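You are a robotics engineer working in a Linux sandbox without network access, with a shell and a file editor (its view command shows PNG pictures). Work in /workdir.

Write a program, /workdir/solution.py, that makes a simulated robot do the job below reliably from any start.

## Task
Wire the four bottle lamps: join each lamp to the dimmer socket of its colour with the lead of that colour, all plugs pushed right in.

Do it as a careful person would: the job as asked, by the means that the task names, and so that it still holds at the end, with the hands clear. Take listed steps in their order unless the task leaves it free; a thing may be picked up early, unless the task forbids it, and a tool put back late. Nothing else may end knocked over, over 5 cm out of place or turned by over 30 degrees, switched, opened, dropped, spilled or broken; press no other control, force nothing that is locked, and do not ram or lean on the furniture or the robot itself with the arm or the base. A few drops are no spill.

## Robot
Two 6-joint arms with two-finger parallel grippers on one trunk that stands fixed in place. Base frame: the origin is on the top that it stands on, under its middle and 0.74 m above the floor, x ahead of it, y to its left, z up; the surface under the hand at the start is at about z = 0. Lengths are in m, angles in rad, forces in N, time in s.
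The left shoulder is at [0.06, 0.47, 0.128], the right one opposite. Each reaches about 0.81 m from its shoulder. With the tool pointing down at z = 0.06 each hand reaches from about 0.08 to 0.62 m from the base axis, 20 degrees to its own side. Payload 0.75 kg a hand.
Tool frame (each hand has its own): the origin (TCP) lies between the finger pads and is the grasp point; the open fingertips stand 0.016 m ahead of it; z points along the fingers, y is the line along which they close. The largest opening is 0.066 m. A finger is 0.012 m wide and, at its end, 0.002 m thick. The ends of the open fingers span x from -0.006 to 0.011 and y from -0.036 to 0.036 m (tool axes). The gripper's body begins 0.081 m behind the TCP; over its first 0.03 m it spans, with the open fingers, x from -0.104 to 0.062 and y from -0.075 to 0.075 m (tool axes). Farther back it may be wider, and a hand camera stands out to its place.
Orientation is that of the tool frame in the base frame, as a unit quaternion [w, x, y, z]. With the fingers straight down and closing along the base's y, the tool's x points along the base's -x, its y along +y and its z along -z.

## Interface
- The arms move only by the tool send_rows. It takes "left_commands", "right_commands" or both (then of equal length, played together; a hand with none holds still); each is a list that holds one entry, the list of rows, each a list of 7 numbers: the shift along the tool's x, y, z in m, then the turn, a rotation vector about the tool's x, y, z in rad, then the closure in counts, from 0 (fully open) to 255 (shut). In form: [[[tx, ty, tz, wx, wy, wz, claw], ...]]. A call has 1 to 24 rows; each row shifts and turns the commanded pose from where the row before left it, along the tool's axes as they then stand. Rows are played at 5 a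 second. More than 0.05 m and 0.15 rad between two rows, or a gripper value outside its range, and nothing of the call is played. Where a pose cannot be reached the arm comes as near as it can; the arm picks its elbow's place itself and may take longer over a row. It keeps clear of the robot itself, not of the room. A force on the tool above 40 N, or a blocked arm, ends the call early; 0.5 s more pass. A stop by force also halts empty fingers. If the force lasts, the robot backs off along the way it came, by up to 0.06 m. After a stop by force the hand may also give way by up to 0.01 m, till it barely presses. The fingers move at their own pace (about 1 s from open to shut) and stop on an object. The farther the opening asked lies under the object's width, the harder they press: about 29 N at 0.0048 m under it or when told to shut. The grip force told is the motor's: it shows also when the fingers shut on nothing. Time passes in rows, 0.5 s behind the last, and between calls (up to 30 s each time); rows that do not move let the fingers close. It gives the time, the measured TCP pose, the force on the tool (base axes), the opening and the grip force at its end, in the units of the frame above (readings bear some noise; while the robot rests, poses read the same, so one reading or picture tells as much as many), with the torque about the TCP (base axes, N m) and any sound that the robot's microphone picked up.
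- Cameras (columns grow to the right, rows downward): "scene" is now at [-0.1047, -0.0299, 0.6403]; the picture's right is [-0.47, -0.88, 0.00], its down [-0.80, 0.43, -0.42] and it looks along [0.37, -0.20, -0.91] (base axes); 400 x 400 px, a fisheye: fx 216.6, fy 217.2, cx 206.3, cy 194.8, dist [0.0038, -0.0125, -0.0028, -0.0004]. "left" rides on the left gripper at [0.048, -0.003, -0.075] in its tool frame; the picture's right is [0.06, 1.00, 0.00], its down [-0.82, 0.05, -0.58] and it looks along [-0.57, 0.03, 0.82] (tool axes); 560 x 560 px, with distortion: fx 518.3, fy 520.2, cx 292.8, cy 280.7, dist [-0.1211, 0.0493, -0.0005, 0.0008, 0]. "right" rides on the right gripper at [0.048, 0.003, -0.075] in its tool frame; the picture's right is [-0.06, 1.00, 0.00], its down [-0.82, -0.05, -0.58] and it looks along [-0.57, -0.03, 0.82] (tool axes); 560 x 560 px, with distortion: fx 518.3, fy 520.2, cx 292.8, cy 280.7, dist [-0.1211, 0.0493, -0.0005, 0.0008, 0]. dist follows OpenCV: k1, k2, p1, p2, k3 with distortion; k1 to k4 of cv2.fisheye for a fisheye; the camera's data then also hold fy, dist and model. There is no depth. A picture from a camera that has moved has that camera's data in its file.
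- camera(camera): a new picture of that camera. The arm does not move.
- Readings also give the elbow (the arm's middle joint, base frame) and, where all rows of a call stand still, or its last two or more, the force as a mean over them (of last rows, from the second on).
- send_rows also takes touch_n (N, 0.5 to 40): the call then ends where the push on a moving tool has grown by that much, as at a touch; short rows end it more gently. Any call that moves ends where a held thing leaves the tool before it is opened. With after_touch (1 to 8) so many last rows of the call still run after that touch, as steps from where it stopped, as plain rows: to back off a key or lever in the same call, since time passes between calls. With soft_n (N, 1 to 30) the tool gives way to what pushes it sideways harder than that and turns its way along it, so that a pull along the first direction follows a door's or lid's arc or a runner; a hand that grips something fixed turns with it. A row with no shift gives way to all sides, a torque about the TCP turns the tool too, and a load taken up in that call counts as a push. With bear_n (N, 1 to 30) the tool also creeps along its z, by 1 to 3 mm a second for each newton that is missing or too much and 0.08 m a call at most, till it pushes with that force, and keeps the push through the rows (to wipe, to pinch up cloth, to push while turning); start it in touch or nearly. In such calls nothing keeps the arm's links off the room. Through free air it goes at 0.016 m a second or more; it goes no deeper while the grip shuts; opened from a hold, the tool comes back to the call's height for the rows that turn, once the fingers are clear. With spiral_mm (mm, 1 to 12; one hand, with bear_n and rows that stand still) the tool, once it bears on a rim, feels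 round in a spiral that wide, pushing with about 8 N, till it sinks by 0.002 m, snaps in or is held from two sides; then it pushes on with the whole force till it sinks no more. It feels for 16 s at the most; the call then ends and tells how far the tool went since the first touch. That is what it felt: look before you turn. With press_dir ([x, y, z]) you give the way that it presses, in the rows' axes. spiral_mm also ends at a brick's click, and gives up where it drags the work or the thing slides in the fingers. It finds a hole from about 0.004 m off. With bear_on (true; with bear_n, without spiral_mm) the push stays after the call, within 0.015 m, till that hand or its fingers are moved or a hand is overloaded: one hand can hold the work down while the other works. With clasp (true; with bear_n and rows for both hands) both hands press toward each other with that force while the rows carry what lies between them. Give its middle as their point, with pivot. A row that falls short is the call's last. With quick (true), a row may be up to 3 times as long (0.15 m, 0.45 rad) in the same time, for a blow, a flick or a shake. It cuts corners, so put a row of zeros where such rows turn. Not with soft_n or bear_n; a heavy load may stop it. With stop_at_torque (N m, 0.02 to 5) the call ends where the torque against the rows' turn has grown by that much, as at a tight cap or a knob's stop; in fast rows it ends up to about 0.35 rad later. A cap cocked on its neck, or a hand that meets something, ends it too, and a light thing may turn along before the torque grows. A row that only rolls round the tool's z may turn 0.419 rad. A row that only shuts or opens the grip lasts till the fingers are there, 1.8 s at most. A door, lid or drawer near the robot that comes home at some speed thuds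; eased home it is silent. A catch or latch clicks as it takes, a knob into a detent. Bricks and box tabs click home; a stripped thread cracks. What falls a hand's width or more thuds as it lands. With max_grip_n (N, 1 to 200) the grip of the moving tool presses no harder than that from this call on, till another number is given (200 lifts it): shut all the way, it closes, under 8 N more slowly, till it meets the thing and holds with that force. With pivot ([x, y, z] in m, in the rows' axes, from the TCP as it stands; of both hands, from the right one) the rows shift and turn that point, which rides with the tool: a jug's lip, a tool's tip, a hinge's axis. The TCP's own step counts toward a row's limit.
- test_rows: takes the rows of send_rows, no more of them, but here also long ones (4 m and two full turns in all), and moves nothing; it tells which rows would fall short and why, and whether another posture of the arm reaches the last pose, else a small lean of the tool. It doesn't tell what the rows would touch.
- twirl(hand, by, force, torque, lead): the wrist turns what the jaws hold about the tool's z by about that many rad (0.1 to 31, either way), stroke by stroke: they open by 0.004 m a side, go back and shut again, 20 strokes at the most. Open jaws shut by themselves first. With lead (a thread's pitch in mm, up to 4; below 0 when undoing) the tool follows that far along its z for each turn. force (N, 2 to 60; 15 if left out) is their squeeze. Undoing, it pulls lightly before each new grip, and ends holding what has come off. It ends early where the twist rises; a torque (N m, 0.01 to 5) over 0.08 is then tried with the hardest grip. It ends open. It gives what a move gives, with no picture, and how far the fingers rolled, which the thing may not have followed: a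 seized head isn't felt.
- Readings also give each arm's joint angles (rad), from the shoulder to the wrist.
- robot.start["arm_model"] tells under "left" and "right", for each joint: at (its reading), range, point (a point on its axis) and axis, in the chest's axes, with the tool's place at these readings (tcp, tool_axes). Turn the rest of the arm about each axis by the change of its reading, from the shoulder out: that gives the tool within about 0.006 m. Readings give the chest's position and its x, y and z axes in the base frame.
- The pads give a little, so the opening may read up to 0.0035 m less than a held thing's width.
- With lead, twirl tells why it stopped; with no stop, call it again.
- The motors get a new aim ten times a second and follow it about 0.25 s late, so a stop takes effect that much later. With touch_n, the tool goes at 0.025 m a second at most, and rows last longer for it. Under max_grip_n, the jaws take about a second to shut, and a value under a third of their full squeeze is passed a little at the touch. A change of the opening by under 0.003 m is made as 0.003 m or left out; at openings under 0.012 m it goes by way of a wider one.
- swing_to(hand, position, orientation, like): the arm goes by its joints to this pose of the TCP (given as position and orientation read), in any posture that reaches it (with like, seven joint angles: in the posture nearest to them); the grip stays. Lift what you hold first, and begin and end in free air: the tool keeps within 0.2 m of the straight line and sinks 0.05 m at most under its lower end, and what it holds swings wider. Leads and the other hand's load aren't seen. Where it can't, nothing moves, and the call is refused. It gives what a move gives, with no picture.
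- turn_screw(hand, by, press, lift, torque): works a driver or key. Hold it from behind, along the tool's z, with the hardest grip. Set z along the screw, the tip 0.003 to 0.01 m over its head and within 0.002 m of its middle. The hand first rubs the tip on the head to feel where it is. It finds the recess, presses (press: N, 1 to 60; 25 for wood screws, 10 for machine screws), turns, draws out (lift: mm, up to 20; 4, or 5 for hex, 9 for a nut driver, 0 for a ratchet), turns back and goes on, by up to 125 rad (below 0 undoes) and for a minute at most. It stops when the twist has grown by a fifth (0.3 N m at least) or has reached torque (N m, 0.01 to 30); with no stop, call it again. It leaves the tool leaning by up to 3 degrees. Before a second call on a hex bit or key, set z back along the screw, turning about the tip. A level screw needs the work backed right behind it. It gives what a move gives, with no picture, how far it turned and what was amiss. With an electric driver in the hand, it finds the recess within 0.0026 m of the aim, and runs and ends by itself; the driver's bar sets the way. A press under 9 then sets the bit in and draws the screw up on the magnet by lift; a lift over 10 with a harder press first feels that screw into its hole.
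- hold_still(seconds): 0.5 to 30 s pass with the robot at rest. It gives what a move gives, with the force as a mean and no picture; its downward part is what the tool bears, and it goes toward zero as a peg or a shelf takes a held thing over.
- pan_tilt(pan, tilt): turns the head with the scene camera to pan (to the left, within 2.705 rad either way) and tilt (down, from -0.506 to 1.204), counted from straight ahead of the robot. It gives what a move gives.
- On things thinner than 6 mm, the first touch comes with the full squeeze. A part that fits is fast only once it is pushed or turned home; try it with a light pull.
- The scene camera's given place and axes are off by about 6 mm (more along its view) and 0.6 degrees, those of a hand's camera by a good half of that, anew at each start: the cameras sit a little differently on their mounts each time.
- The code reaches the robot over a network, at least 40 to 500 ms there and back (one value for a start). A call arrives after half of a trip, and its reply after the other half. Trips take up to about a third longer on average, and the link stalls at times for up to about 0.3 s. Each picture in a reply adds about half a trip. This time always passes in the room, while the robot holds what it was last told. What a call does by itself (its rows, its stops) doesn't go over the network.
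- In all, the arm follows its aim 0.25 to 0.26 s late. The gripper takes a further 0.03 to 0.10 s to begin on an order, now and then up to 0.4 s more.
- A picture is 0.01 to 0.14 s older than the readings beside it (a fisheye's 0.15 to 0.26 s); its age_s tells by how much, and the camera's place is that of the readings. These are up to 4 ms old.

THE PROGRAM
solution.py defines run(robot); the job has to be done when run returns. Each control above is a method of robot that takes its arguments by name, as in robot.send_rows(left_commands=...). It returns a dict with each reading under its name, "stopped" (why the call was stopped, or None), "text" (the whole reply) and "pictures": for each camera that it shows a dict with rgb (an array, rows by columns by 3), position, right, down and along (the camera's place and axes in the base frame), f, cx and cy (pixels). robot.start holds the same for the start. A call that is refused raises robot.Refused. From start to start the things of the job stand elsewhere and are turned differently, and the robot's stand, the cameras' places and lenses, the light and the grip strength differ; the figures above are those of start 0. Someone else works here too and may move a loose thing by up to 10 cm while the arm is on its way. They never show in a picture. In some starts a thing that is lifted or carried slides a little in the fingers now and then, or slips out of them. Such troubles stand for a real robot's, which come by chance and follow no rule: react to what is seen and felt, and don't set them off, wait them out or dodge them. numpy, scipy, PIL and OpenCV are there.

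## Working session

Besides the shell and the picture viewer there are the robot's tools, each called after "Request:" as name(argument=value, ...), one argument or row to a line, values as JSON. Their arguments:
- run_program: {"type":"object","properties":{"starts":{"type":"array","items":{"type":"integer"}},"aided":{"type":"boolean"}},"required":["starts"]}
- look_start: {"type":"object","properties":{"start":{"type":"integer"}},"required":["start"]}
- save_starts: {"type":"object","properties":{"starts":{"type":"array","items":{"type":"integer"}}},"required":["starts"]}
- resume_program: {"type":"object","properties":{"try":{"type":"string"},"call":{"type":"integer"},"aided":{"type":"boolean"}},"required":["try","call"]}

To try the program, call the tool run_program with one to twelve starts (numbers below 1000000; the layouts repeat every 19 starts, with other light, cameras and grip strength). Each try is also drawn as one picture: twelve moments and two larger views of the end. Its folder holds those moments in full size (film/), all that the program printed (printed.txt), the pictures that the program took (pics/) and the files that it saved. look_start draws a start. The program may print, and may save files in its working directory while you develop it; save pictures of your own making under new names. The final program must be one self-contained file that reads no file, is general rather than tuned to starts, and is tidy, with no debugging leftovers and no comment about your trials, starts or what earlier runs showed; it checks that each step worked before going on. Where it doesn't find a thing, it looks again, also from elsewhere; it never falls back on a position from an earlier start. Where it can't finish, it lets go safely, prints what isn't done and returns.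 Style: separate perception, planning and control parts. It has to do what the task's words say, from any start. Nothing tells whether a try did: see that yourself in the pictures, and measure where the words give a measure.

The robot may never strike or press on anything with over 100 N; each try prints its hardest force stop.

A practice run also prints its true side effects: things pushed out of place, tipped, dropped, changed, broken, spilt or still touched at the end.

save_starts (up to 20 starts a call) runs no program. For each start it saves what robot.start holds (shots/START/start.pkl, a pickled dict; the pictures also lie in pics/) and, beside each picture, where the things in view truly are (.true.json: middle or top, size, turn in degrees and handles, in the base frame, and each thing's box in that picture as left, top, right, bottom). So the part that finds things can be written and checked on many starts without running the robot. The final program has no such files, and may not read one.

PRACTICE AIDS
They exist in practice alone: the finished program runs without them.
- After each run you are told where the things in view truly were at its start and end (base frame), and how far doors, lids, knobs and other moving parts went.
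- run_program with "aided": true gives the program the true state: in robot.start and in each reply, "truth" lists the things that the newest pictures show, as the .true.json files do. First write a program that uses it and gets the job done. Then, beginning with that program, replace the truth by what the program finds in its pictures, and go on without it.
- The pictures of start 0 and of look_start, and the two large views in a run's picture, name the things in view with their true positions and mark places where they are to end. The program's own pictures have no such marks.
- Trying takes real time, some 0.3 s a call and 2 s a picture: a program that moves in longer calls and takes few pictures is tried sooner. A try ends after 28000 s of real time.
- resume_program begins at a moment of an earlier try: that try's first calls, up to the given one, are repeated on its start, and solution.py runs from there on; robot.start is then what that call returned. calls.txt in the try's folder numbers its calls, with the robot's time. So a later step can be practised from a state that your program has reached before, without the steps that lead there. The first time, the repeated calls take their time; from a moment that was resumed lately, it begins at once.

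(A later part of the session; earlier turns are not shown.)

```bash
cd /workdir && wc -l src/*.py && cat src/a_geometry.py src/b_perception.py
```

```text
  222 src/a_geometry.py
  586 src/b_perception.py
  530 src/c_planning.py
  128 src/d_control.py
   26 src/dev.py
  349 src/e_task.py
   78 src/spy.py
    8 src/weak.py
   69 src/x1.py
   25 src/x2.py
   37 src/x3.py
 2058 total
"""Wire four bottle lamps to the dimmer, each with the lead of its colour.

One arm does the job.  It calibrates itself on the sockets with its hand
camera, takes each plug from the table by its body, measures how the plug
sits in the fingers and pushes it straight into its socket.

All poses are 4 x 4 matrices in the base frame.
"""
from collections import Counter
from dataclasses import dataclass
from functools import lru_cache
from itertools import islice, product

import cv2
import numpy as np
from scipy import ndimage
from scipy.spatial import ConvexHull
from scipy.spatial.transform import Rotation

COLOURS = ("pink", "yellow", "green", "blue")
UP = np.array([0.0, 0.0, 1.0])

# The things of the job (m).
SOCKET_HEIGHT = 0.032
DISC_RADIUS = 0.013
LABEL_HEIGHT = 0.097
PLUG_RADIUS = 0.006
PLUG_HALF = 0.013           # half the length of a plug's body
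PIN_LENGTH = 0.010
CORD_RADIUS = 0.002
CORD_LENGTH = 0.36
LINK = 0.01                 # spacing of the points that stand for a cord
ARCH = ([0.03, 0.17], [0.033, 0.003])   # a plugged cord's height by its distance from the row

# The hand (m, tool axes).
FULL_OPENING = 0.066
PLUG_GRIP = (0.008, 0.0135)     # openings at which it holds a plug's body
CORD_GRIP = (0.001, 0.007)
TIP_CORNER = np.array([0.0067, FULL_OPENING / 2, 0.016])


# --------------------------------------------------------------------------
# Geometry
# --------------------------------------------------------------------------

def unit(v):
    return v / np.linalg.norm(v, axis=-1, keepdims=True)


def pose(axes=np.eye(3), place=(0.0, 0.0, 0.0)):
    out = np.eye(4)
    out[:3, :3], out[:3, 3] = axes, place
    return out


def motion(step):
    """The pose made by a step: a shift and a rotation vector."""
    return pose(Rotation.from_rotvec(step[3:]).as_matrix(), step[:3])


def shifted(frame, shift):
    return pose(frame[:3, :3], frame[:3, 3] + shift)


def apply(frame, points):
    return np.asarray(points) @ frame[:3, :3].T + frame[:3, 3]


def within(frame, points):
    """Points of the base frame in the axes of the given frame."""
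    return (np.asarray(points) - frame[:3, 3]) @ frame[:3, :3]


def difference(goal, frame):
    """Shift and rotation vector (base axes) that take frame to goal."""
    turn = Rotation.from_matrix(goal[:3, :3] @ frame[:3, :3].T).as_rotvec()
    return np.r_[goal[:3, 3] - frame[:3, 3], turn]


def between(start, goal, part):
    step = difference(goal, start) * part
    return pose(Rotation.from_rotvec(step[3:]).as_matrix() @ start[:3, :3],
                start[:3, 3] + step[:3])


def heading(yaw):
    return np.stack([np.cos(yaw), np.sin(yaw), np.zeros_like(yaw, float)], -1)


def level(place, yaw, pitch=0.0):
    """A frame whose x points along a heading, dipping by pitch."""
    return pose(Rotation.from_euler("ZY", [yaw, pitch]).as_matrix(), place)


def yaw_of(direction):
    return float(np.arctan2(direction[1], direction[0]))


def wrap(angle):
    return (angle + np.pi) % (2 * np.pi) - np.pi


def tool_pose(place, yaw, tilt, roll=0.0):
    """Fingers down, then tilted so that they point toward the heading."""
    axes = Rotation.from_euler("ZXY", [yaw, roll, -tilt]).as_matrix()
    return pose(axes @ np.diag([-1.0, 1.0, -1.0]), place)


def fit(residuals, guess, rounds=8):
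    """Gauss-Newton.  residuals(x) gives measured terms, which may hold
    outliers, and prior terms, both in standard deviations."""
    x = np.array(guess, float)
    for _ in range(rounds):
        measured, prior = residuals(x)
        now = np.r_[measured, prior]
        slope = np.stack([np.concatenate(residuals(x + d)) - now
                          for d in np.eye(len(x)) * 1e-6], 1) / 1e-6
        scale = max(1.5, 2.5 * np.median(np.abs(measured)))
        weight = np.r_[1 / np.hypot(1, measured / scale), np.ones(len(prior))]
        step = np.linalg.lstsq(slope * weight[:, None], -now * weight, rcond=None)[0]
        x += step
        if np.abs(step).max() < 2e-5:
            break
    return x


class Chain:
    """Kinematics of one arm, as its readings tell them."""

    def __init__(self, start, side):
        model = start["arm_model"][side]
        chest = np.array(start["chest position"])
        ranges = np.array(model["range"])
        self.used = np.flatnonzero(ranges[:, 1] > ranges[:, 0])
        self.low, self.high = ranges[self.used].T
        self.at = np.array(model["at"])[self.used]
        self.points = np.array(model["point"])[self.used] + chest
        self.axes = unit(np.array(model["axis"])[self.used])
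        tool_axes = Rotation.from_matrix(np.array(model["tool_axes"]).T)
        self.home = pose(tool_axes.as_matrix(), np.array(model["tcp"]) + chest)
        self.twists = np.zeros((6, 4, 4))
        for twist, point, axis in zip(self.twists, self.points, self.axes):
            twist[:3, :3] = np.cross(np.eye(3), axis)
            twist[:3, 3] = np.cross(point, axis)
        self.squares = self.twists @ self.twists
        self.straight = self.tool(np.zeros(6))
        links = self.links(np.zeros(6))
        hinges = [apply(link, point) for link, point in zip(links, self.points)]
        self.senses = np.sign([np.sum(link[:3, :3] @ axis) for link, axis in zip(links, self.axes)])
        self.shoulder, self.wrist = hinges[1], within(self.straight, hinges[4])
        self.upper_arm, self.forearm = hinges[2] - hinges[1], hinges[4] - hinges[2]

    def links(self, q):
        angle = (q - self.at)[..., None, None]
        turns = np.eye(4) + np.sin(angle) * self.twists + (1 - np.cos(angle)) * self.squares
        out = [turns[..., 0, :, :]]
        for joint in range(1, 6):
            out.append(out[-1] @ turns[..., joint, :, :])
        return out

    def tool(self, q):
        return self.links(q)[-1] @ self.home

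    def jacobian(self, q):
        links = np.array(self.links(q))
        axes = np.einsum("jab,jb->ja", links[:, :3, :3], self.axes)
        points = np.einsum("jab,jb->ja", links[:, :3, :3], self.points) + links[:, :3, 3]
        tcp = (links[-1] @ self.home)[:3, 3]
        return np.vstack([np.cross(axes, tcp - points).T, axes.T])

    def posture(self, goals):
        """Joint angles for an array of poses, with the elbow up and the wrist
        bent down; NaN where a pose is too far."""
        reach = goals[:, :3, :3] @ self.wrist + goals[:, :3, 3] - self.shoulder
        far = np.linalg.norm(reach, axis=1)
        a, b = np.linalg.norm(self.upper_arm), np.linalg.norm(self.forearm)
        cosine = (far ** 2 - a * a - b * b) / (2 * a * b)
        bend = np.arccos(np.clip(cosine, -1, 1))
        lean = np.arccos(reach[:, 2] / far) - np.arctan2(b * np.sin(bend), a + b * cosine)
        crook = np.arctan2(self.upper_arm[0], self.upper_arm[2])
        waist = np.arctan2(reach[:, 1], reach[:, 0])
        forearm = Rotation.from_euler("ZY", np.c_[waist, lean + bend]).as_matrix()
        hand = forearm.transpose(0, 2, 1) @ goals[:, :3, :3] @ self.straight[:3, :3].T
        q = np.c_[waist, lean - crook, bend + crook, np.arctan2(hand[:, 1, 2], hand[:, 0, 2]),
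                  np.arccos(np.clip(hand[:, 2, 2], -1, 1)), np.arctan2(hand[:, 2, 1], -hand[:, 2, 0])]
        return np.where(np.abs(cosine[:, None]) < 1, q * self.senses, np.nan)

    def refined(self, q, goal):
        """The joint angles close to q that give the pose."""
        return q + np.linalg.lstsq(self.jacobian(q), difference(goal, self.tool(q)), rcond=0.005)[0]


class Body:
    """Where hand and camera truly are: the chain with its errors, which are
    joint offsets, the seat of the camera and the seat of the arm."""

    SPREAD = np.r_[0.02, 0.02, 0.02, 0.06, 0.06, 0.06,
                   0.003, 0.003, 0.005, 0.007, 0.007, 0.007,
                   0.003, 0.003, 0.003, 0.008, 0.008, 0.008]

    def __init__(self, chain, mount, errors=np.zeros(18)):
        self.chain, self.told_mount, self.errors = chain, mount, errors
        self.offsets = errors[:6]
        self.mount = mount @ motion(errors[6:12])
        foot = chain.points[0]
        self.seat = pose(place=foot) @ motion(errors[12:]) @ pose(place=-foot)

    def with_errors(self, errors):
        return Body(self.chain, self.told_mount, errors)

    def tool(self, q):
        return self.seat @ self.chain.tool(q + self.offsets)

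    def camera(self, q):
        return self.tool(q) @ self.mount

    def posture(self, goals):
        return self.chain.posture(np.linalg.inv(self.seat) @ np.array(goals)) - self.offsets

    def jacobian(self, q):
        return self.chain.jacobian(q + self.offsets)


# --------------------------------------------------------------------------
# Perception
# --------------------------------------------------------------------------

def told_pose(picture):
    axes = np.array([picture["right"], picture["down"], picture["along"]]).T
    return pose(Rotation.from_matrix(axes).as_matrix(), picture["position"])


class Lens:
    """Maps points in a camera's axes to pixels and back."""

    def __init__(self, picture):
        self.focal = np.array([picture["f"], picture["fy"]])
        self.centre = np.array([picture["cx"], picture["cy"]])
        self.matrix = np.array([[self.focal[0], 0, self.centre[0]],
                                [0, self.focal[1], self.centre[1]], [0, 0, 1.0]])
        self.dist = np.array(picture["dist"], float)
        self.fisheye = picture["model"] == "fisheye"

    def pixels(self, points):
        """For the hand camera; points far outside the view stay outside."""
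        flat = np.clip(points[..., :2] / np.maximum(points[..., 2:], 1e-3), -3, 3)
        x, y = flat[..., 0], flat[..., 1]
        k1, k2, p1, p2, k3 = self.dist
        r2 = x * x + y * y
        gain = 1 + r2 * (k1 + r2 * (k2 + r2 * k3))
        bent = np.stack([x * gain + 2 * p1 * x * y + p2 * (r2 + 2 * x * x),
                         y * gain + 2 * p2 * x * y + p1 * (r2 + 2 * y * y)], -1)
        return bent * self.focal + self.centre

    def rays(self, pixels):
        undistort = cv2.fisheye.undistortPoints if self.fisheye else cv2.undistortPoints
        flat = undistort(np.array(pixels, float).reshape(-1, 1, 2), self.matrix, self.dist)[:, 0]
        return unit(np.c_[flat, np.ones(len(flat))])


def disc(radius):
    return cv2.getStructuringElement(cv2.MORPH_ELLIPSE, (2 * radius + 1,) * 2)


def closed(mask, radius):
    """The mask with its narrow gaps filled."""
    return cv2.morphologyEx(mask.astype(np.uint8), cv2.MORPH_CLOSE, disc(radius)) > 0


class View:
    """A picture, sorted by colour, with the pose that it was taken from."""

    def __init__(self, picture, camera, joints=None):
        self.lens, self.camera, self.joints = Lens(picture), camera, joints
        self.image = picture["rgb"].astype(np.float32) / 255
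        self.size = np.array(self.image.shape[1::-1])
        smooth = cv2.GaussianBlur(self.image, (0, 0), 0.8)
        hue, sat, self.value = cv2.split(cv2.cvtColor(smooth, cv2.COLOR_RGB2HSV))
        self.hue, self.sat = hue, sat
        lit = self.value > 0.2
        self.masks = {
            "pink": lit & (((hue > 330) | (hue < 4)) & (sat > 0.3)
                           | (hue > 295) & (hue <= 330) & (sat > 0.17)),
            "yellow": lit & (hue < 68) & ((hue > 41) & (sat > 0.36) | (hue > 36) & (sat > 0.6)),
            "green": lit & (hue > 85) & (hue < 175) & (sat > 0.2),
            "blue": lit & (hue > 180) & (hue < 228) & (sat > 0.26)}
        gleam = (self.value > 0.8) & ~np.any(list(self.masks.values()), 0)
        for mask in self.masks.values():
            mask |= gleam & closed(mask, 5)

    def pixels(self, points):
        return self.lens.pixels(within(self.camera, points))

    def holds(self, pixels, margin=4):
        return ((pixels > margin) & (pixels < self.size - 1 - margin)).all(-1)

    def on_plane(self, pixels, point, normal=UP):
        """Where the rays of these pixels meet a plane."""
        rays = self.lens.rays(pixels) @ self.camera[:3, :3].T
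        eye = self.camera[:3, 3]
        return eye + rays * (((point - eye) @ normal) / (rays @ normal))[:, None]


def sample(image, pixels):
    """The image's values at an array of pixels."""
    pixels = np.asarray(pixels, np.float32)
    grid = pixels if pixels.ndim == 3 else pixels.reshape(-1, 1, 2)
    out = cv2.remap(image.astype(np.float32), grid, None, cv2.INTER_LINEAR)
    return out.reshape(pixels.shape[:-1] + image.shape[2:])


def find_edges(view, mask, pixels, normals, reach):
    """How far along each outward normal the mask's colour ends (NaN where it
    does not)."""
    step = 0.25
    run = np.arange(-reach - 4, reach + 4 + step / 2, step)
    lines = pixels[:, None] + run[None, :, None] * normals[:, None]
    inside, colours = sample(mask, lines) > 0.5, sample(view.image, lines)
    found = np.full(len(pixels), np.nan)
    for i, colour in enumerate(colours):
        ends = np.flatnonzero(inside[i, 14:-15] & ~inside[i, 15:-14]) + 14
        if not len(ends):
            continue
        k = ends[np.argmin(np.abs(run[ends]))]
        if not view.holds(lines[i, k]):
            continue
        for _ in range(2):
            beyond = colour[k + 9:k + 14].mean(0)
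            contrast = colour[k - 13:k - 8].mean(0) - beyond
            share = (colour[k - 9:k + 10] - beyond) @ contrast / (contrast @ contrast + 1e-6)
            found[i] = run[k - 9] + step * (np.clip(share, 0, 1).sum() - 0.5)
            k = int(np.clip(round((found[i] - run[0]) / step), 14, len(run) - 15))
    return found


def find_lamps(picture):
    """Rough places of the lamps in the scene camera, by their labels."""
    view, lamps = View(picture, told_pose(picture)), {}
    for colour, mask in view.masks.items():
        solid = ndimage.binary_fill_holes(mask & (view.sat > 0.3))
        solid &= ndimage.binary_closing(mask, np.ones((3, 3)))
        depth = ndimage.gaussian_filter(ndimage.distance_transform_edt(solid), 1.5)
        peaks = np.argwhere((depth == ndimage.maximum_filter(depth, 15)) & (depth > 2))
        if len(peaks):
            places = view.on_plane(peaks[:, ::-1], LABEL_HEIGHT * UP)
            lamps[colour] = list(zip(depth[tuple(peaks.T)], places))
    if len(lamps) < 3:
        return None
    middle = np.median([max(found, key=lambda f: f[0])[1] for found in lamps.values()], 0)
    best = [max(found, key=lambda f: f[0] - 8 * np.linalg.norm(f[1] - middle))[1]
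            for found in lamps.values()]
    return np.array(best)


def find_sockets(view):
    """The pixel of each empty socket's hole, under (colour, 'lamp' or 'dimmer')."""
    found = {}
    for colour, mask in view.masks.items():
        filled = ndimage.binary_fill_holes(mask)
        discs, holes = ndimage.label(filled)[0], ndimage.label(filled & ~mask)[0]
< truncated lines 374-531 >
...ce = within(view.camera, places)[:, 2]
    radius = depth[depth > 3] * distance / view.lens.focal[0]
    in_front = (view.camera[2, 3] > 0.2 * distance) & (within(row.frame, places)[:, 0] < 0)
    places = places[in_front & (radius > 0.6 * PLUG_RADIUS) & (radius < 1.7 * PLUG_RADIUS)]
    if not len(places):
        return []
    places = places[np.unique(np.round(places[:, :2] / 0.0015), axis=0, return_index=True)[1]]
    yaws = np.radians(np.arange(0, 360, 10))
    scores = plug_scores(view, colour, places, yaws)
    spread = np.array([0.005, 0.005, 1e-4, 0.002, 0.2])
    plugs = []
    while scores.max() > 0.6 and len(plugs) < 4:
        i, j = np.unravel_index(scores.argmax(), scores.shape)
        frame, quality = fit_plug(view, colour, level(places[i], yaws[j]), spread, 0.003)
        if quality > 0.4 and all(np.linalg.norm(frame[:3, 3] - other.place) > 0.009 for other in plugs):
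            plugs.append(Plug(colour, frame, quality, view))
        scores[np.linalg.norm(places - places[i], axis=1) < 0.01] = 0
    return plugs


def refind_plug(plug, view):
    """The plug's frame as a second, closer picture shows it, also if it rests
    on something; None if it is not there any more."""
    sight = plug.view.camera[:3, 3] - plug.place
    spread = np.array([0.002, 0.003, 0.002, 0.1, 0.1])
    fits = [fit_plug(view, plug.colour, shifted(plug.frame, lift * sight / sight[2]), spread, 0.004)
            for lift in (0.0, 0.005, 0.01)]
    frame, quality = max(fits, key=lambda found: found[1])
    return frame if quality > 0.45 else None


def find_held_plug(view, colour, expected):
    """The plug between the fingers, which may have slid or turned there, or None."""
    spread = np.array([0.003, 0.001, 0.002, 0.1, 0.04])
    best = Plug(colour, None, 0.55, view)
    for slide, drop, pitch in product((0, -0.005, 0.005), (0, -0.003, 0.003), (0, -0.25, 0.25)):
        guess = expected @ level((slide, 0, drop), 0, pitch)
        frame, quality = fit_plug(view, colour, guess, spread, 0.0025, flanks=False)
        if quality > best.quality:
            best = Plug(colour, frame, quality, view)
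        if quality > 0.72:
            break
    return None if best.frame is None else best


def cord_among(places, place, yaw):
    """The frame of the cord that these places form near one place, with x
    along it and nearest to the heading; None unless a single cord runs there."""
    for _ in range(2):
        near = places[np.linalg.norm((places - place)[:, :2], axis=1) < 0.012]
        if len(near) < 40:
            return None
        place = near.mean(0)
    spread, axes = np.linalg.svd(near - place, full_matrices=False)[1:]
    if spread[1] > 0.42 * spread[0]:
        return None
    return level(place, yaw_of(axes[0] * (1 if axes[0] @ heading(yaw) > 0 else -1)))


def refind_cord(frame, colour, view):
    """The cord's frame as a second, closer picture shows it, or None."""
    span = np.arange(-0.025, 0.025, 0.001)
    places = apply(frame, np.stack(np.meshgrid(span, span, 0.0), -1).reshape(-1, 3))
    own = sample(view.masks[colour], view.pixels(places)) > 0.5
    return cord_among(places[own], frame[:3, 3], yaw_of(frame[:3, 0]))


def standing_out(views, colour, seated):
    """By how much the plug in a socket stands farther out than one that is
    right in, told by where its thick body ends; None if no plug shows there."""
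    step, thick = 0.0005, 0.0095
    back, aside = np.meshgrid(np.arange(0.006, 0.032, step), np.arange(-0.014, 0.014, step), indexing="ij")
    axis, middle = seated[:3, 0], seated[:3, 3]
    found = []
    for view in views:
        ray = unit(middle - view.camera[:3, 3])
        across = np.cross(axis, ray)
        pixels = view.pixels(middle - back[..., None] * axis + aside[..., None] * unit(across))
        own = sample(view.masks[colour], pixels) > 0.5
        body = ndimage.binary_erosion(own, np.ones((1, round(thick / step)))).any(1)
        if view.holds(pixels).all() and body[0] and not body.all():
            rim = np.sqrt(PLUG_RADIUS ** 2 - thick ** 2 / 4) * (axis @ ray) / np.linalg.norm(across)
            found.append(back[body.argmin(), 0] - rim - PLUG_HALF)
    return float(np.median(found)) if found else None


def mosaic(views, layers, fingers, places):
    """One layer for each view, sampled at these places, each in the view that
    sees it most steeply; NaN where none does."""
    steepest = np.zeros(places.shape[:2])
    out = np.full(places.shape[:2] + layers[0].shape[2:], np.nan, np.float32)
    for view, layer in zip(views, layers):
        pixels = view.pixels(places)
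        steep = unit(view.camera[:3, 3] - places)[..., 2]
        better = view.holds(pixels) & (sample(fingers, pixels) < 0.5) & (steep > steepest)
        steepest[better], out[better] = steep[better], sample(layer, pixels)[better]
    return out


class Table:
    """A map of what lies in front of the row: the leads by colour, and
    anything else that is not bare table.  seated gives, for each colour, the
    frames of the plugs that are in."""

    CELL = 0.001

    def __init__(self, views, row, fingers, seated):
        self.row = row
        x = np.arange(-0.34, self.CELL, self.CELL)
        y = np.arange(row.ends[0] - 0.28, row.ends[1] + 0.28, self.CELL)
        self.corner = np.array([x[0], y[0]])
        self.places = apply(row.frame, np.stack(np.meshgrid(x, y, ARCH[1][-1], indexing="ij"), -1)[:, :, 0])
        picture = mosaic(views, [cv2.blur(view.image, (3, 3)) for view in views], fingers, self.places)
        self.seen = np.isfinite(picture[..., 0])
        tint = picture / (picture.sum(2, keepdims=True) + 1e-3)
        odd = np.linalg.norm(tint - np.median(tint[self.seen], 0), axis=2) > 0.075
        from_core = self.distances(self.distances(~np.pad(odd, 1))[1:-1, 1:-1] > 0.018)
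        self.clutter = from_core < 0.018
        self.leads = {}
        for colour in COLOURS:
            rise = np.zeros(self.seen.shape)
            for frame in seated[colour]:
                aside = np.abs(y - within(row.frame, frame[:3, 3])[1])
                share = np.clip((0.03 - 0.45 * x[:, None] - aside) / 0.02, 0, 1)
                rise = np.maximum(rise, share * (np.interp(-x, *ARCH) - ARCH[1][-1])[:, None])
            places = self.places + rise[..., None] * UP
            lead = mosaic(views, [view.masks[colour] for view in views], fingers, places) > 0.5
            self.leads[colour] = lead & (from_core > 0.024)
        self.others = {colour: np.any([lead for name, lead in self.leads.items() if name != colour], 0)
                       for colour in COLOURS}
        self.arches = self.drawn([self.cord_from(colour, frame)[:13] for colour in COLOURS for frame in seated[colour]])

    def cells(self, points):
        """Index of the cells under these points."""
        index = np.round((within(self.row.frame, points)[..., :2] - self.corner) / self.CELL).astype(int)
        return tuple(np.moveaxis(np.clip(index, 0, np.array(self.seen.shape) - 1), -1, 0))

    def distances(self, mask):
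        """How far each cell is from the mask."""
        far = cv2.distanceTransform((~mask).astype(np.uint8), cv2.DIST_L2, cv2.DIST_MASK_PRECISE)
        return np.minimum(far * self.CELL, 1.0)

    def free_beside(self, colour, frame, radius):
        """How far to the right and to the left of a plug's or cord's axis the
        fingertips find no other lead."""
        x, y = np.meshgrid(np.arange(-0.010, 0.007, self.CELL), np.arange(0, 0.02, self.CELL))
        free = []
        for side in (-1, 1):
            cells = self.cells(apply(frame, np.stack([x, side * y, 0 * x], -1)))
            own = self.leads[colour][cells] & (y > radius + 0.005)
            free.append(y[own | self.others[colour][cells] | ~self.seen[cells]].min(initial=0.02))
        return np.array(free)

    def drawn(self, lines):
        """The mask of cords along these lines of points."""
        corners = [np.array(self.cells(line)[::-1], np.int32).T.copy() for line in lines]
        return cv2.polylines(np.zeros(self.seen.shape, np.uint8), corners, False, 1, 4) > 0

    def in_strip(self, mask, frame, back, ahead, half):
        x, y = np.meshgrid(np.arange(back, ahead, self.CELL), np.arange(-half, half, self.CELL))
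        return mask[self.cells(apply(frame, np.stack([x, y, 0 * x], -1)))].sum() > 5

    def under_arch(self, frame):
        """Whether fingers that come down there would straddle a plugged cord."""
        return self.in_strip(self.arches, frame, -0.035, 0.025, 0.015)

    def overhung(self, colour, frame):
        """Whether a cord passes over this plug or cord and would be lifted with it."""
        return self.under_arch(frame) or self.in_strip(self.others[colour], frame, -PLUG_HALF, 0.018, 0.003)

    def covering(self, colour):
        """The colours of the leads that cross over this one."""
        gaps = closed(self.leads[colour], 8) & ~self.leads[colour]
        return {name for name, lead in self.leads.items() if (lead & gaps).sum() > 5}

    def cord_from(self, colour, frame):
        """Points along a lead, from a frame backward: the smoothest line that
        keeps to its colour, if need be passing under other things."""
        own = cv2.blur(self.leads[colour].astype(np.float32), (3, 3))
        worth = np.maximum(2 * own - 1, np.where(self.others[colour] | ~self.seen, -0.2, -1))
        turns = np.radians([0, 7, -7, 15, -15, 26, -26, 40, -40, 60, -60])
        lines, yaws, scores = frame[None, None, :3, 3], np.array([yaw_of(-frame[:3, 0])]), np.zeros(1)
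        best, best_score = lines[0], 0.0
        for _ in range(round((CORD_LENGTH + 2 * PLUG_HALF) / LINK)):
            yaw = yaws[:, None] + turns
            spots = [lines[:, -1:] + part * LINK * heading(yaw) for part in (0.3, 0.65, 1.0)]
            gain = np.mean([worth[self.cells(spot)] for spot in spots], 0)
            again = np.linalg.norm(spots[-1][:, :, None] - lines[:, None], axis=3).min(2) < 0.7 * LINK
            score = (scores[:, None] + np.where(again, -0.5, gain) - 1.2 * turns ** 2).ravel()
            order = np.argsort(-score)
            state = np.c_[spots[-1].reshape(-1, 3)[:, :2] / 0.002, yaw.ravel() / 0.2].round()
            keep = order[np.sort(np.unique(state[order], axis=0, return_index=True)[1])[:150]]
            lines = np.concatenate([lines[keep // len(turns)], spots[-1].reshape(-1, 1, 3)[keep]], 1)
            yaws, scores = yaw.ravel()[keep], score[keep]
            if scores[0] > best_score:
                best, best_score = lines[0], scores[0]
        return best * [1, 1, 0] + ARCH[1][-1] * UP

    def far_end(self, colour, frame):
        """The frame of the last that shows of a lead, following it from a frame backward."""
        line = self.cord_from(colour, frame)
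        return level(line[-1], yaw_of(line[-1] - line[-3])) if len(line) > 3 else None

    def some_cord(self, colour):
        """A frame on the longest piece of a lead, or None."""
        pieces = ndimage.label(self.leads[colour], np.ones((3, 3)))[0]
        places = self.places[pieces == np.bincount(pieces.ravel(), pieces.ravel() > 0).argmax()]
        frames = (cord_among(places, place, self.row.yaw) for place in places[::40] if pieces.any())
        return next((frame for frame in frames if frame is not None), None)


def loose_plugs(views, row, colour, table, seated):
    """The plugs of a lead that lie on the table; seated are the frames of those that are in."""
    def is_seated(plug):
        eye = plug.view.camera[:3, 3]
        return any(np.linalg.norm(np.cross(frame[:3, 3] - eye, unit(plug.place - eye))) < 0.016
                   for frame in seated)

    def merit(plug):
        return plug.quality + 0.3 * unit(plug.view.camera[:3, 3] - plug.place)[2]

    plugs = []
    for plug in sorted((p for view in views for p in find_plugs(view, colour, row)), key=merit, reverse=True):
        offsets = [np.abs(within(other.frame, plug.place)[:2]) for other in plugs]
        if (all(along > 0.025 or across > 0.01 for along, across in offsets)
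                and not is_seated(plug) and not table.clutter[table.cells(plug.place)]):
            plugs.append(plug)
    return plugs[:2 - len(seated)]


class Calibration:
    """Fits the arm's errors and the sockets' places to all that its camera saw."""

    def __init__(self, body, lens):
        self.body, self.lens = body, lens
        self.sightings = []     # (joint angles, landmark, pixel)
        self.places = {}        # landmark -> place
        self.fingertips = None

    def note(self, view, landmark, pixel, height):
        """A landmark at a known height was seen at this pixel."""
        self.sightings.append((view.joints, landmark, pixel))
        if landmark not in self.places:
            self.places[landmark] = view.on_plane(pixel, height * UP)[0]

    def note_sockets(self, view):
        for socket, pixel in find_sockets(view).items():
            self.note(view, socket, pixel, SOCKET_HEIGHT)

    def note_plugs(self, view, row):
        for colour in COLOURS:
            for plug in find_plugs(view, colour, row):
                if plug.quality < 0.7:
                    continue
                known = [mark for mark, place in self.places.items()
                         if mark[0] == colour and np.linalg.norm(place - plug.place) < 0.02]
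                mark = known[0] if known else (colour, len(self.places))
                self.note(view, mark, view.pixels(plug.place), PLUG_RADIUS)

    def update(self):
        """Refit; gives the usual miss in pixels."""
        marks = list(self.places)
        joints, seen, pixels = zip(*self.sightings)
        joints, pixels = np.array(joints), np.array(pixels)
        which = [marks.index(mark) for mark in seen]
        heights = np.array([self.places[mark][2] for mark in marks])
        tips = TIP_CORNER * [[1, -1, 1], [1, 1, 1]]

        def unpack(x):
            return self.body.with_errors(x[:18]), np.c_[x[18:].reshape(-1, 2), heights]

        def residuals(x):
            body, places = unpack(x)
            cameras = body.camera(joints)
            local = np.einsum("na,nab->nb", places[which] - cameras[:, :3, 3], cameras[:, :3, :3])
            prior = x[:18] / Body.SPREAD
            if self.fingertips is not None:
                prior = np.r_[prior, (self.lens.pixels(within(body.mount, tips)) - self.fingertips).ravel() / 2]
            return (self.lens.pixels(local) - pixels).ravel() / 1.5, prior

        x = fit(residuals, np.r_[self.body.errors, np.ravel([self.places[m][:2] for m in marks])], 20)
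        self.body, places = unpack(x)
        self.places = dict(zip(marks, places))
        return float(1.5 * np.median(np.abs(residuals(x)[0])))

    def sockets(self):
        """The sockets that were seen more than once."""
        seen = [mark for _, mark, _ in self.sightings]
        return {mark: place for mark, place in self.places.items()
                if mark[1] in ("lamp", "dimmer") and seen.count(mark) > 1}
```

```bash
cd /workdir && sed -n 95,262p src/b_perception.py
```

```text
    lines = pixels[:, None] + run[None, :, None] * normals[:, None]
    inside, colours = sample(mask, lines) > 0.5, sample(view.image, lines)
    found = np.full(len(pixels), np.nan)
    for i, colour in enumerate(colours):
        ends = np.flatnonzero(inside[i, 14:-15] & ~inside[i, 15:-14]) + 14
        if not len(ends):
            continue
        k = ends[np.argmin(np.abs(run[ends]))]
        if not view.holds(lines[i, k]):
            continue
        for _ in range(2):
            beyond = colour[k + 9:k + 14].mean(0)
            contrast = colour[k - 13:k - 8].mean(0) - beyond
            share = (colour[k - 9:k + 10] - beyond) @ contrast / (contrast @ contrast + 1e-6)
            found[i] = run[k - 9] + step * (np.clip(share, 0, 1).sum() - 0.5)
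            k = int(np.clip(round((found[i] - run[0]) / step), 14, len(run) - 15))
    return found


def find_lamps(picture):
    """Rough places of the lamps in the scene camera, by their labels."""
    view, lamps = View(picture, told_pose(picture)), {}
    for colour, mask in view.masks.items():
        solid = ndimage.binary_fill_holes(mask & (view.sat > 0.3))
        solid &= ndimage.binary_closing(mask, np.ones((3, 3)))
        depth = ndimage.gaussian_filter(ndimage.distance_transform_edt(solid), 1.5)
        peaks = np.argwhere((depth == ndimage.maximum_filter(depth, 15)) & (depth > 2))
        if len(peaks):
            places = view.on_plane(peaks[:, ::-1], LABEL_HEIGHT * UP)
            lamps[colour] = list(zip(depth[tuple(peaks.T)], places))
    if len(lamps) < 3:
        return None
    middle = np.median([max(found, key=lambda f: f[0])[1] for found in lamps.values()], 0)
    best = [max(found, key=lambda f: f[0] - 8 * np.linalg.norm(f[1] - middle))[1]
            for found in lamps.values()]
    return np.array(best)


def find_sockets(view):
    """The pixel of each empty socket's hole, under (colour, 'lamp' or 'dimmer')."""
    found = {}
    for colour, mask in view.masks.items():
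        filled = ndimage.binary_fill_holes(mask)
        discs, holes = ndimage.label(filled)[0], ndimage.label(filled & ~mask)[0]
        for number, box in enumerate(ndimage.find_objects(holes), 1):
            box = tuple(slice(max(s.start - 3, 0), s.stop + 3) for s in box)
            hole = holes[box] == number
            if not 4 <= hole.sum() <= 4000:
                continue
            hole = ndimage.binary_dilation(hole)
            value = view.value[box]
            bright = np.median(value[ndimage.binary_dilation(hole, iterations=2) & ~hole])
            dark = value[hole].min()
            if dark > 0.55 * bright:
                continue
            weight = np.clip(((bright - value) / (bright - dark) - 0.35) / 0.3, 0, 1) * hole
            pixel = np.array(ndimage.center_of_mass(weight))[::-1] + [box[1].start, box[0].start]
            disc = discs == discs[box][hole].max()
            size = np.sqrt(disc.sum() / np.pi)
            middle = np.array(ndimage.center_of_mass(disc))[::-1]
            if np.linalg.norm(middle - pixel) > 0.2 * size or not 6 < disc.sum() / weight.sum() < 45:
                continue
            away = ndimage.distance_transform_edt(~disc)
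            around = (away > 2) & (away < 3 + 0.1 * size) & (view.value > 0.25)
            if around.any():
                found[colour, "dimmer" if np.median(view.sat[around]) < 0.3 else "lamp"] = pixel
    return found


def find_fingers(views):
    """The open fingers, which stay dark in pictures from several places: their
    mask and the pixels of their tips' corners, or None."""
    value = np.percentile([view.value for view in views], 75, axis=0)
    height, width = value.shape
    limit = 0.62 * np.median(value[:height // 5])
    dark = ndimage.label(ndimage.binary_opening(value < limit, np.ones((3, 3))))[0]
    left, right = dark[int(0.75 * height), 10], dark[int(0.6 * height), width - 5]
    if not left or not right or left == right:
        return None
    corners = []
    for finger, way in ((left, [0.8, -0.6]), (right, [-0.8, -0.6])):
        pixels = np.argwhere(dark == finger)[:, ::-1]
        corners.append(pixels[np.argsort(pixels @ way)[-4:]].mean(0))
    return ndimage.binary_dilation(np.isin(dark, [left, right]), iterations=5), np.array(corners)


class Row:
    """The lamps and the dimmer, which stand side by side.  Its frame lies on
    the table under the sockets, with x into them."""

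    BOTTLE_BACK = 0.035     # from a lamp's socket to its axis
    HALF_BASE = 0.036

    def __init__(self, lamp_sockets, shoulder):
        middle = lamp_sockets.mean(0) * [1, 1, 0]
        along = np.linalg.svd((lamp_sockets - middle)[:, :2])[2][0]
        inward = np.array([along[1], -along[0], 0.0])
        self.inward = inward * np.sign(inward @ (middle - shoulder))
        self.yaw = yaw_of(self.inward)
        self.frame = level(middle, self.yaw)
        self.bottles = within(self.frame, lamp_sockets)[:, :2] + [self.BOTTLE_BACK, 0]
        self.ends = (self.bottles[:, 1].min() - self.HALF_BASE,
                     self.bottles[:, 1].max() + self.HALF_BASE)

    def seated(self, socket_place):
        """The frame of a plug that is right in."""
        return level(socket_place - PLUG_HALF * self.inward, self.yaw)


def plug_outline(view, frame, flanks):
    """Points on the outline of a plug's body, in its own axes (x toward the
    pin), and the outline's outward normals in the picture."""
    count = 48
    angles = np.tile(np.linspace(0, 2 * np.pi, count, endpoint=False), 2)
    rims = np.c_[np.repeat([-PLUG_HALF, PLUG_HALF], count),
                 PLUG_RADIUS * np.cos(angles), PLUG_RADIUS * np.sin(angles)]
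    pixels = view.pixels(apply(frame, rims))
    hull = ConvexHull(pixels, qhull_options="QJ").vertices
    points, normals = [], []
    for a, b in zip(hull, np.roll(hull, -1)):
        side = pixels[b] - pixels[a]
        if (a < count) != (b < count):
            parts = np.linspace(0.12, 0.88, 10) if flanks else []
        else:
            parts = [0.5] if np.linalg.norm(side) > 0.3 else []
        for part in parts:
            points.append(rims[a] + part * (rims[b] - rims[a]))
            normals.append(unit(np.array([side[1], -side[0]])))
    return np.reshape(points, (-1, 3)), np.reshape(normals, (-1, 2))


def fit_plug(view, colour, guess, spread, reach, flanks=True):
    """Fit a plug's frame to its outline, which is sought within reach.
    spread tells how far it may lie from the guess: shift along its x, y, z
    and turn about its y, z.  Gives the frame and the share of the outline
    that was seen where it should be."""
    def posed(x):
        return guess @ motion(np.r_[x[:3], 0.0, x[3:]])

    def misses(x):
        return ((view.pixels(apply(posed(x), points)) - edges) * normals).sum(1)[seen] / 0.7

    x = np.zeros(5)
    scale = view.lens.focal[0] / np.linalg.norm(guess[:3, 3] - view.camera[:3, 3])
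    for part in (1.0, 0.3, 0.0):
        points, normals = plug_outline(view, posed(x), flanks)
        if len(points) < 10:
            return guess, 0.0
        pixels = view.pixels(apply(posed(x), points))
        offsets = find_edges(view, view.masks[colour], pixels, normals, round(2 + part * reach * scale))
        edges, seen = pixels + offsets[:, None] * normals, np.isfinite(offsets)
        if seen.sum() < 8:
            return guess, 0.0
        x = fit(lambda x: (misses(x), x / spread), x, rounds=4)
    return posed(x), (np.abs(misses(x)) < 2).sum() / len(points)


@dataclass
class Plug:
    colour: str
    frame: np.ndarray       # middle of the body, x toward the pin
    quality: float
    view: View

    @property
    def place(self):
        return self.frame[:3, 3]
```

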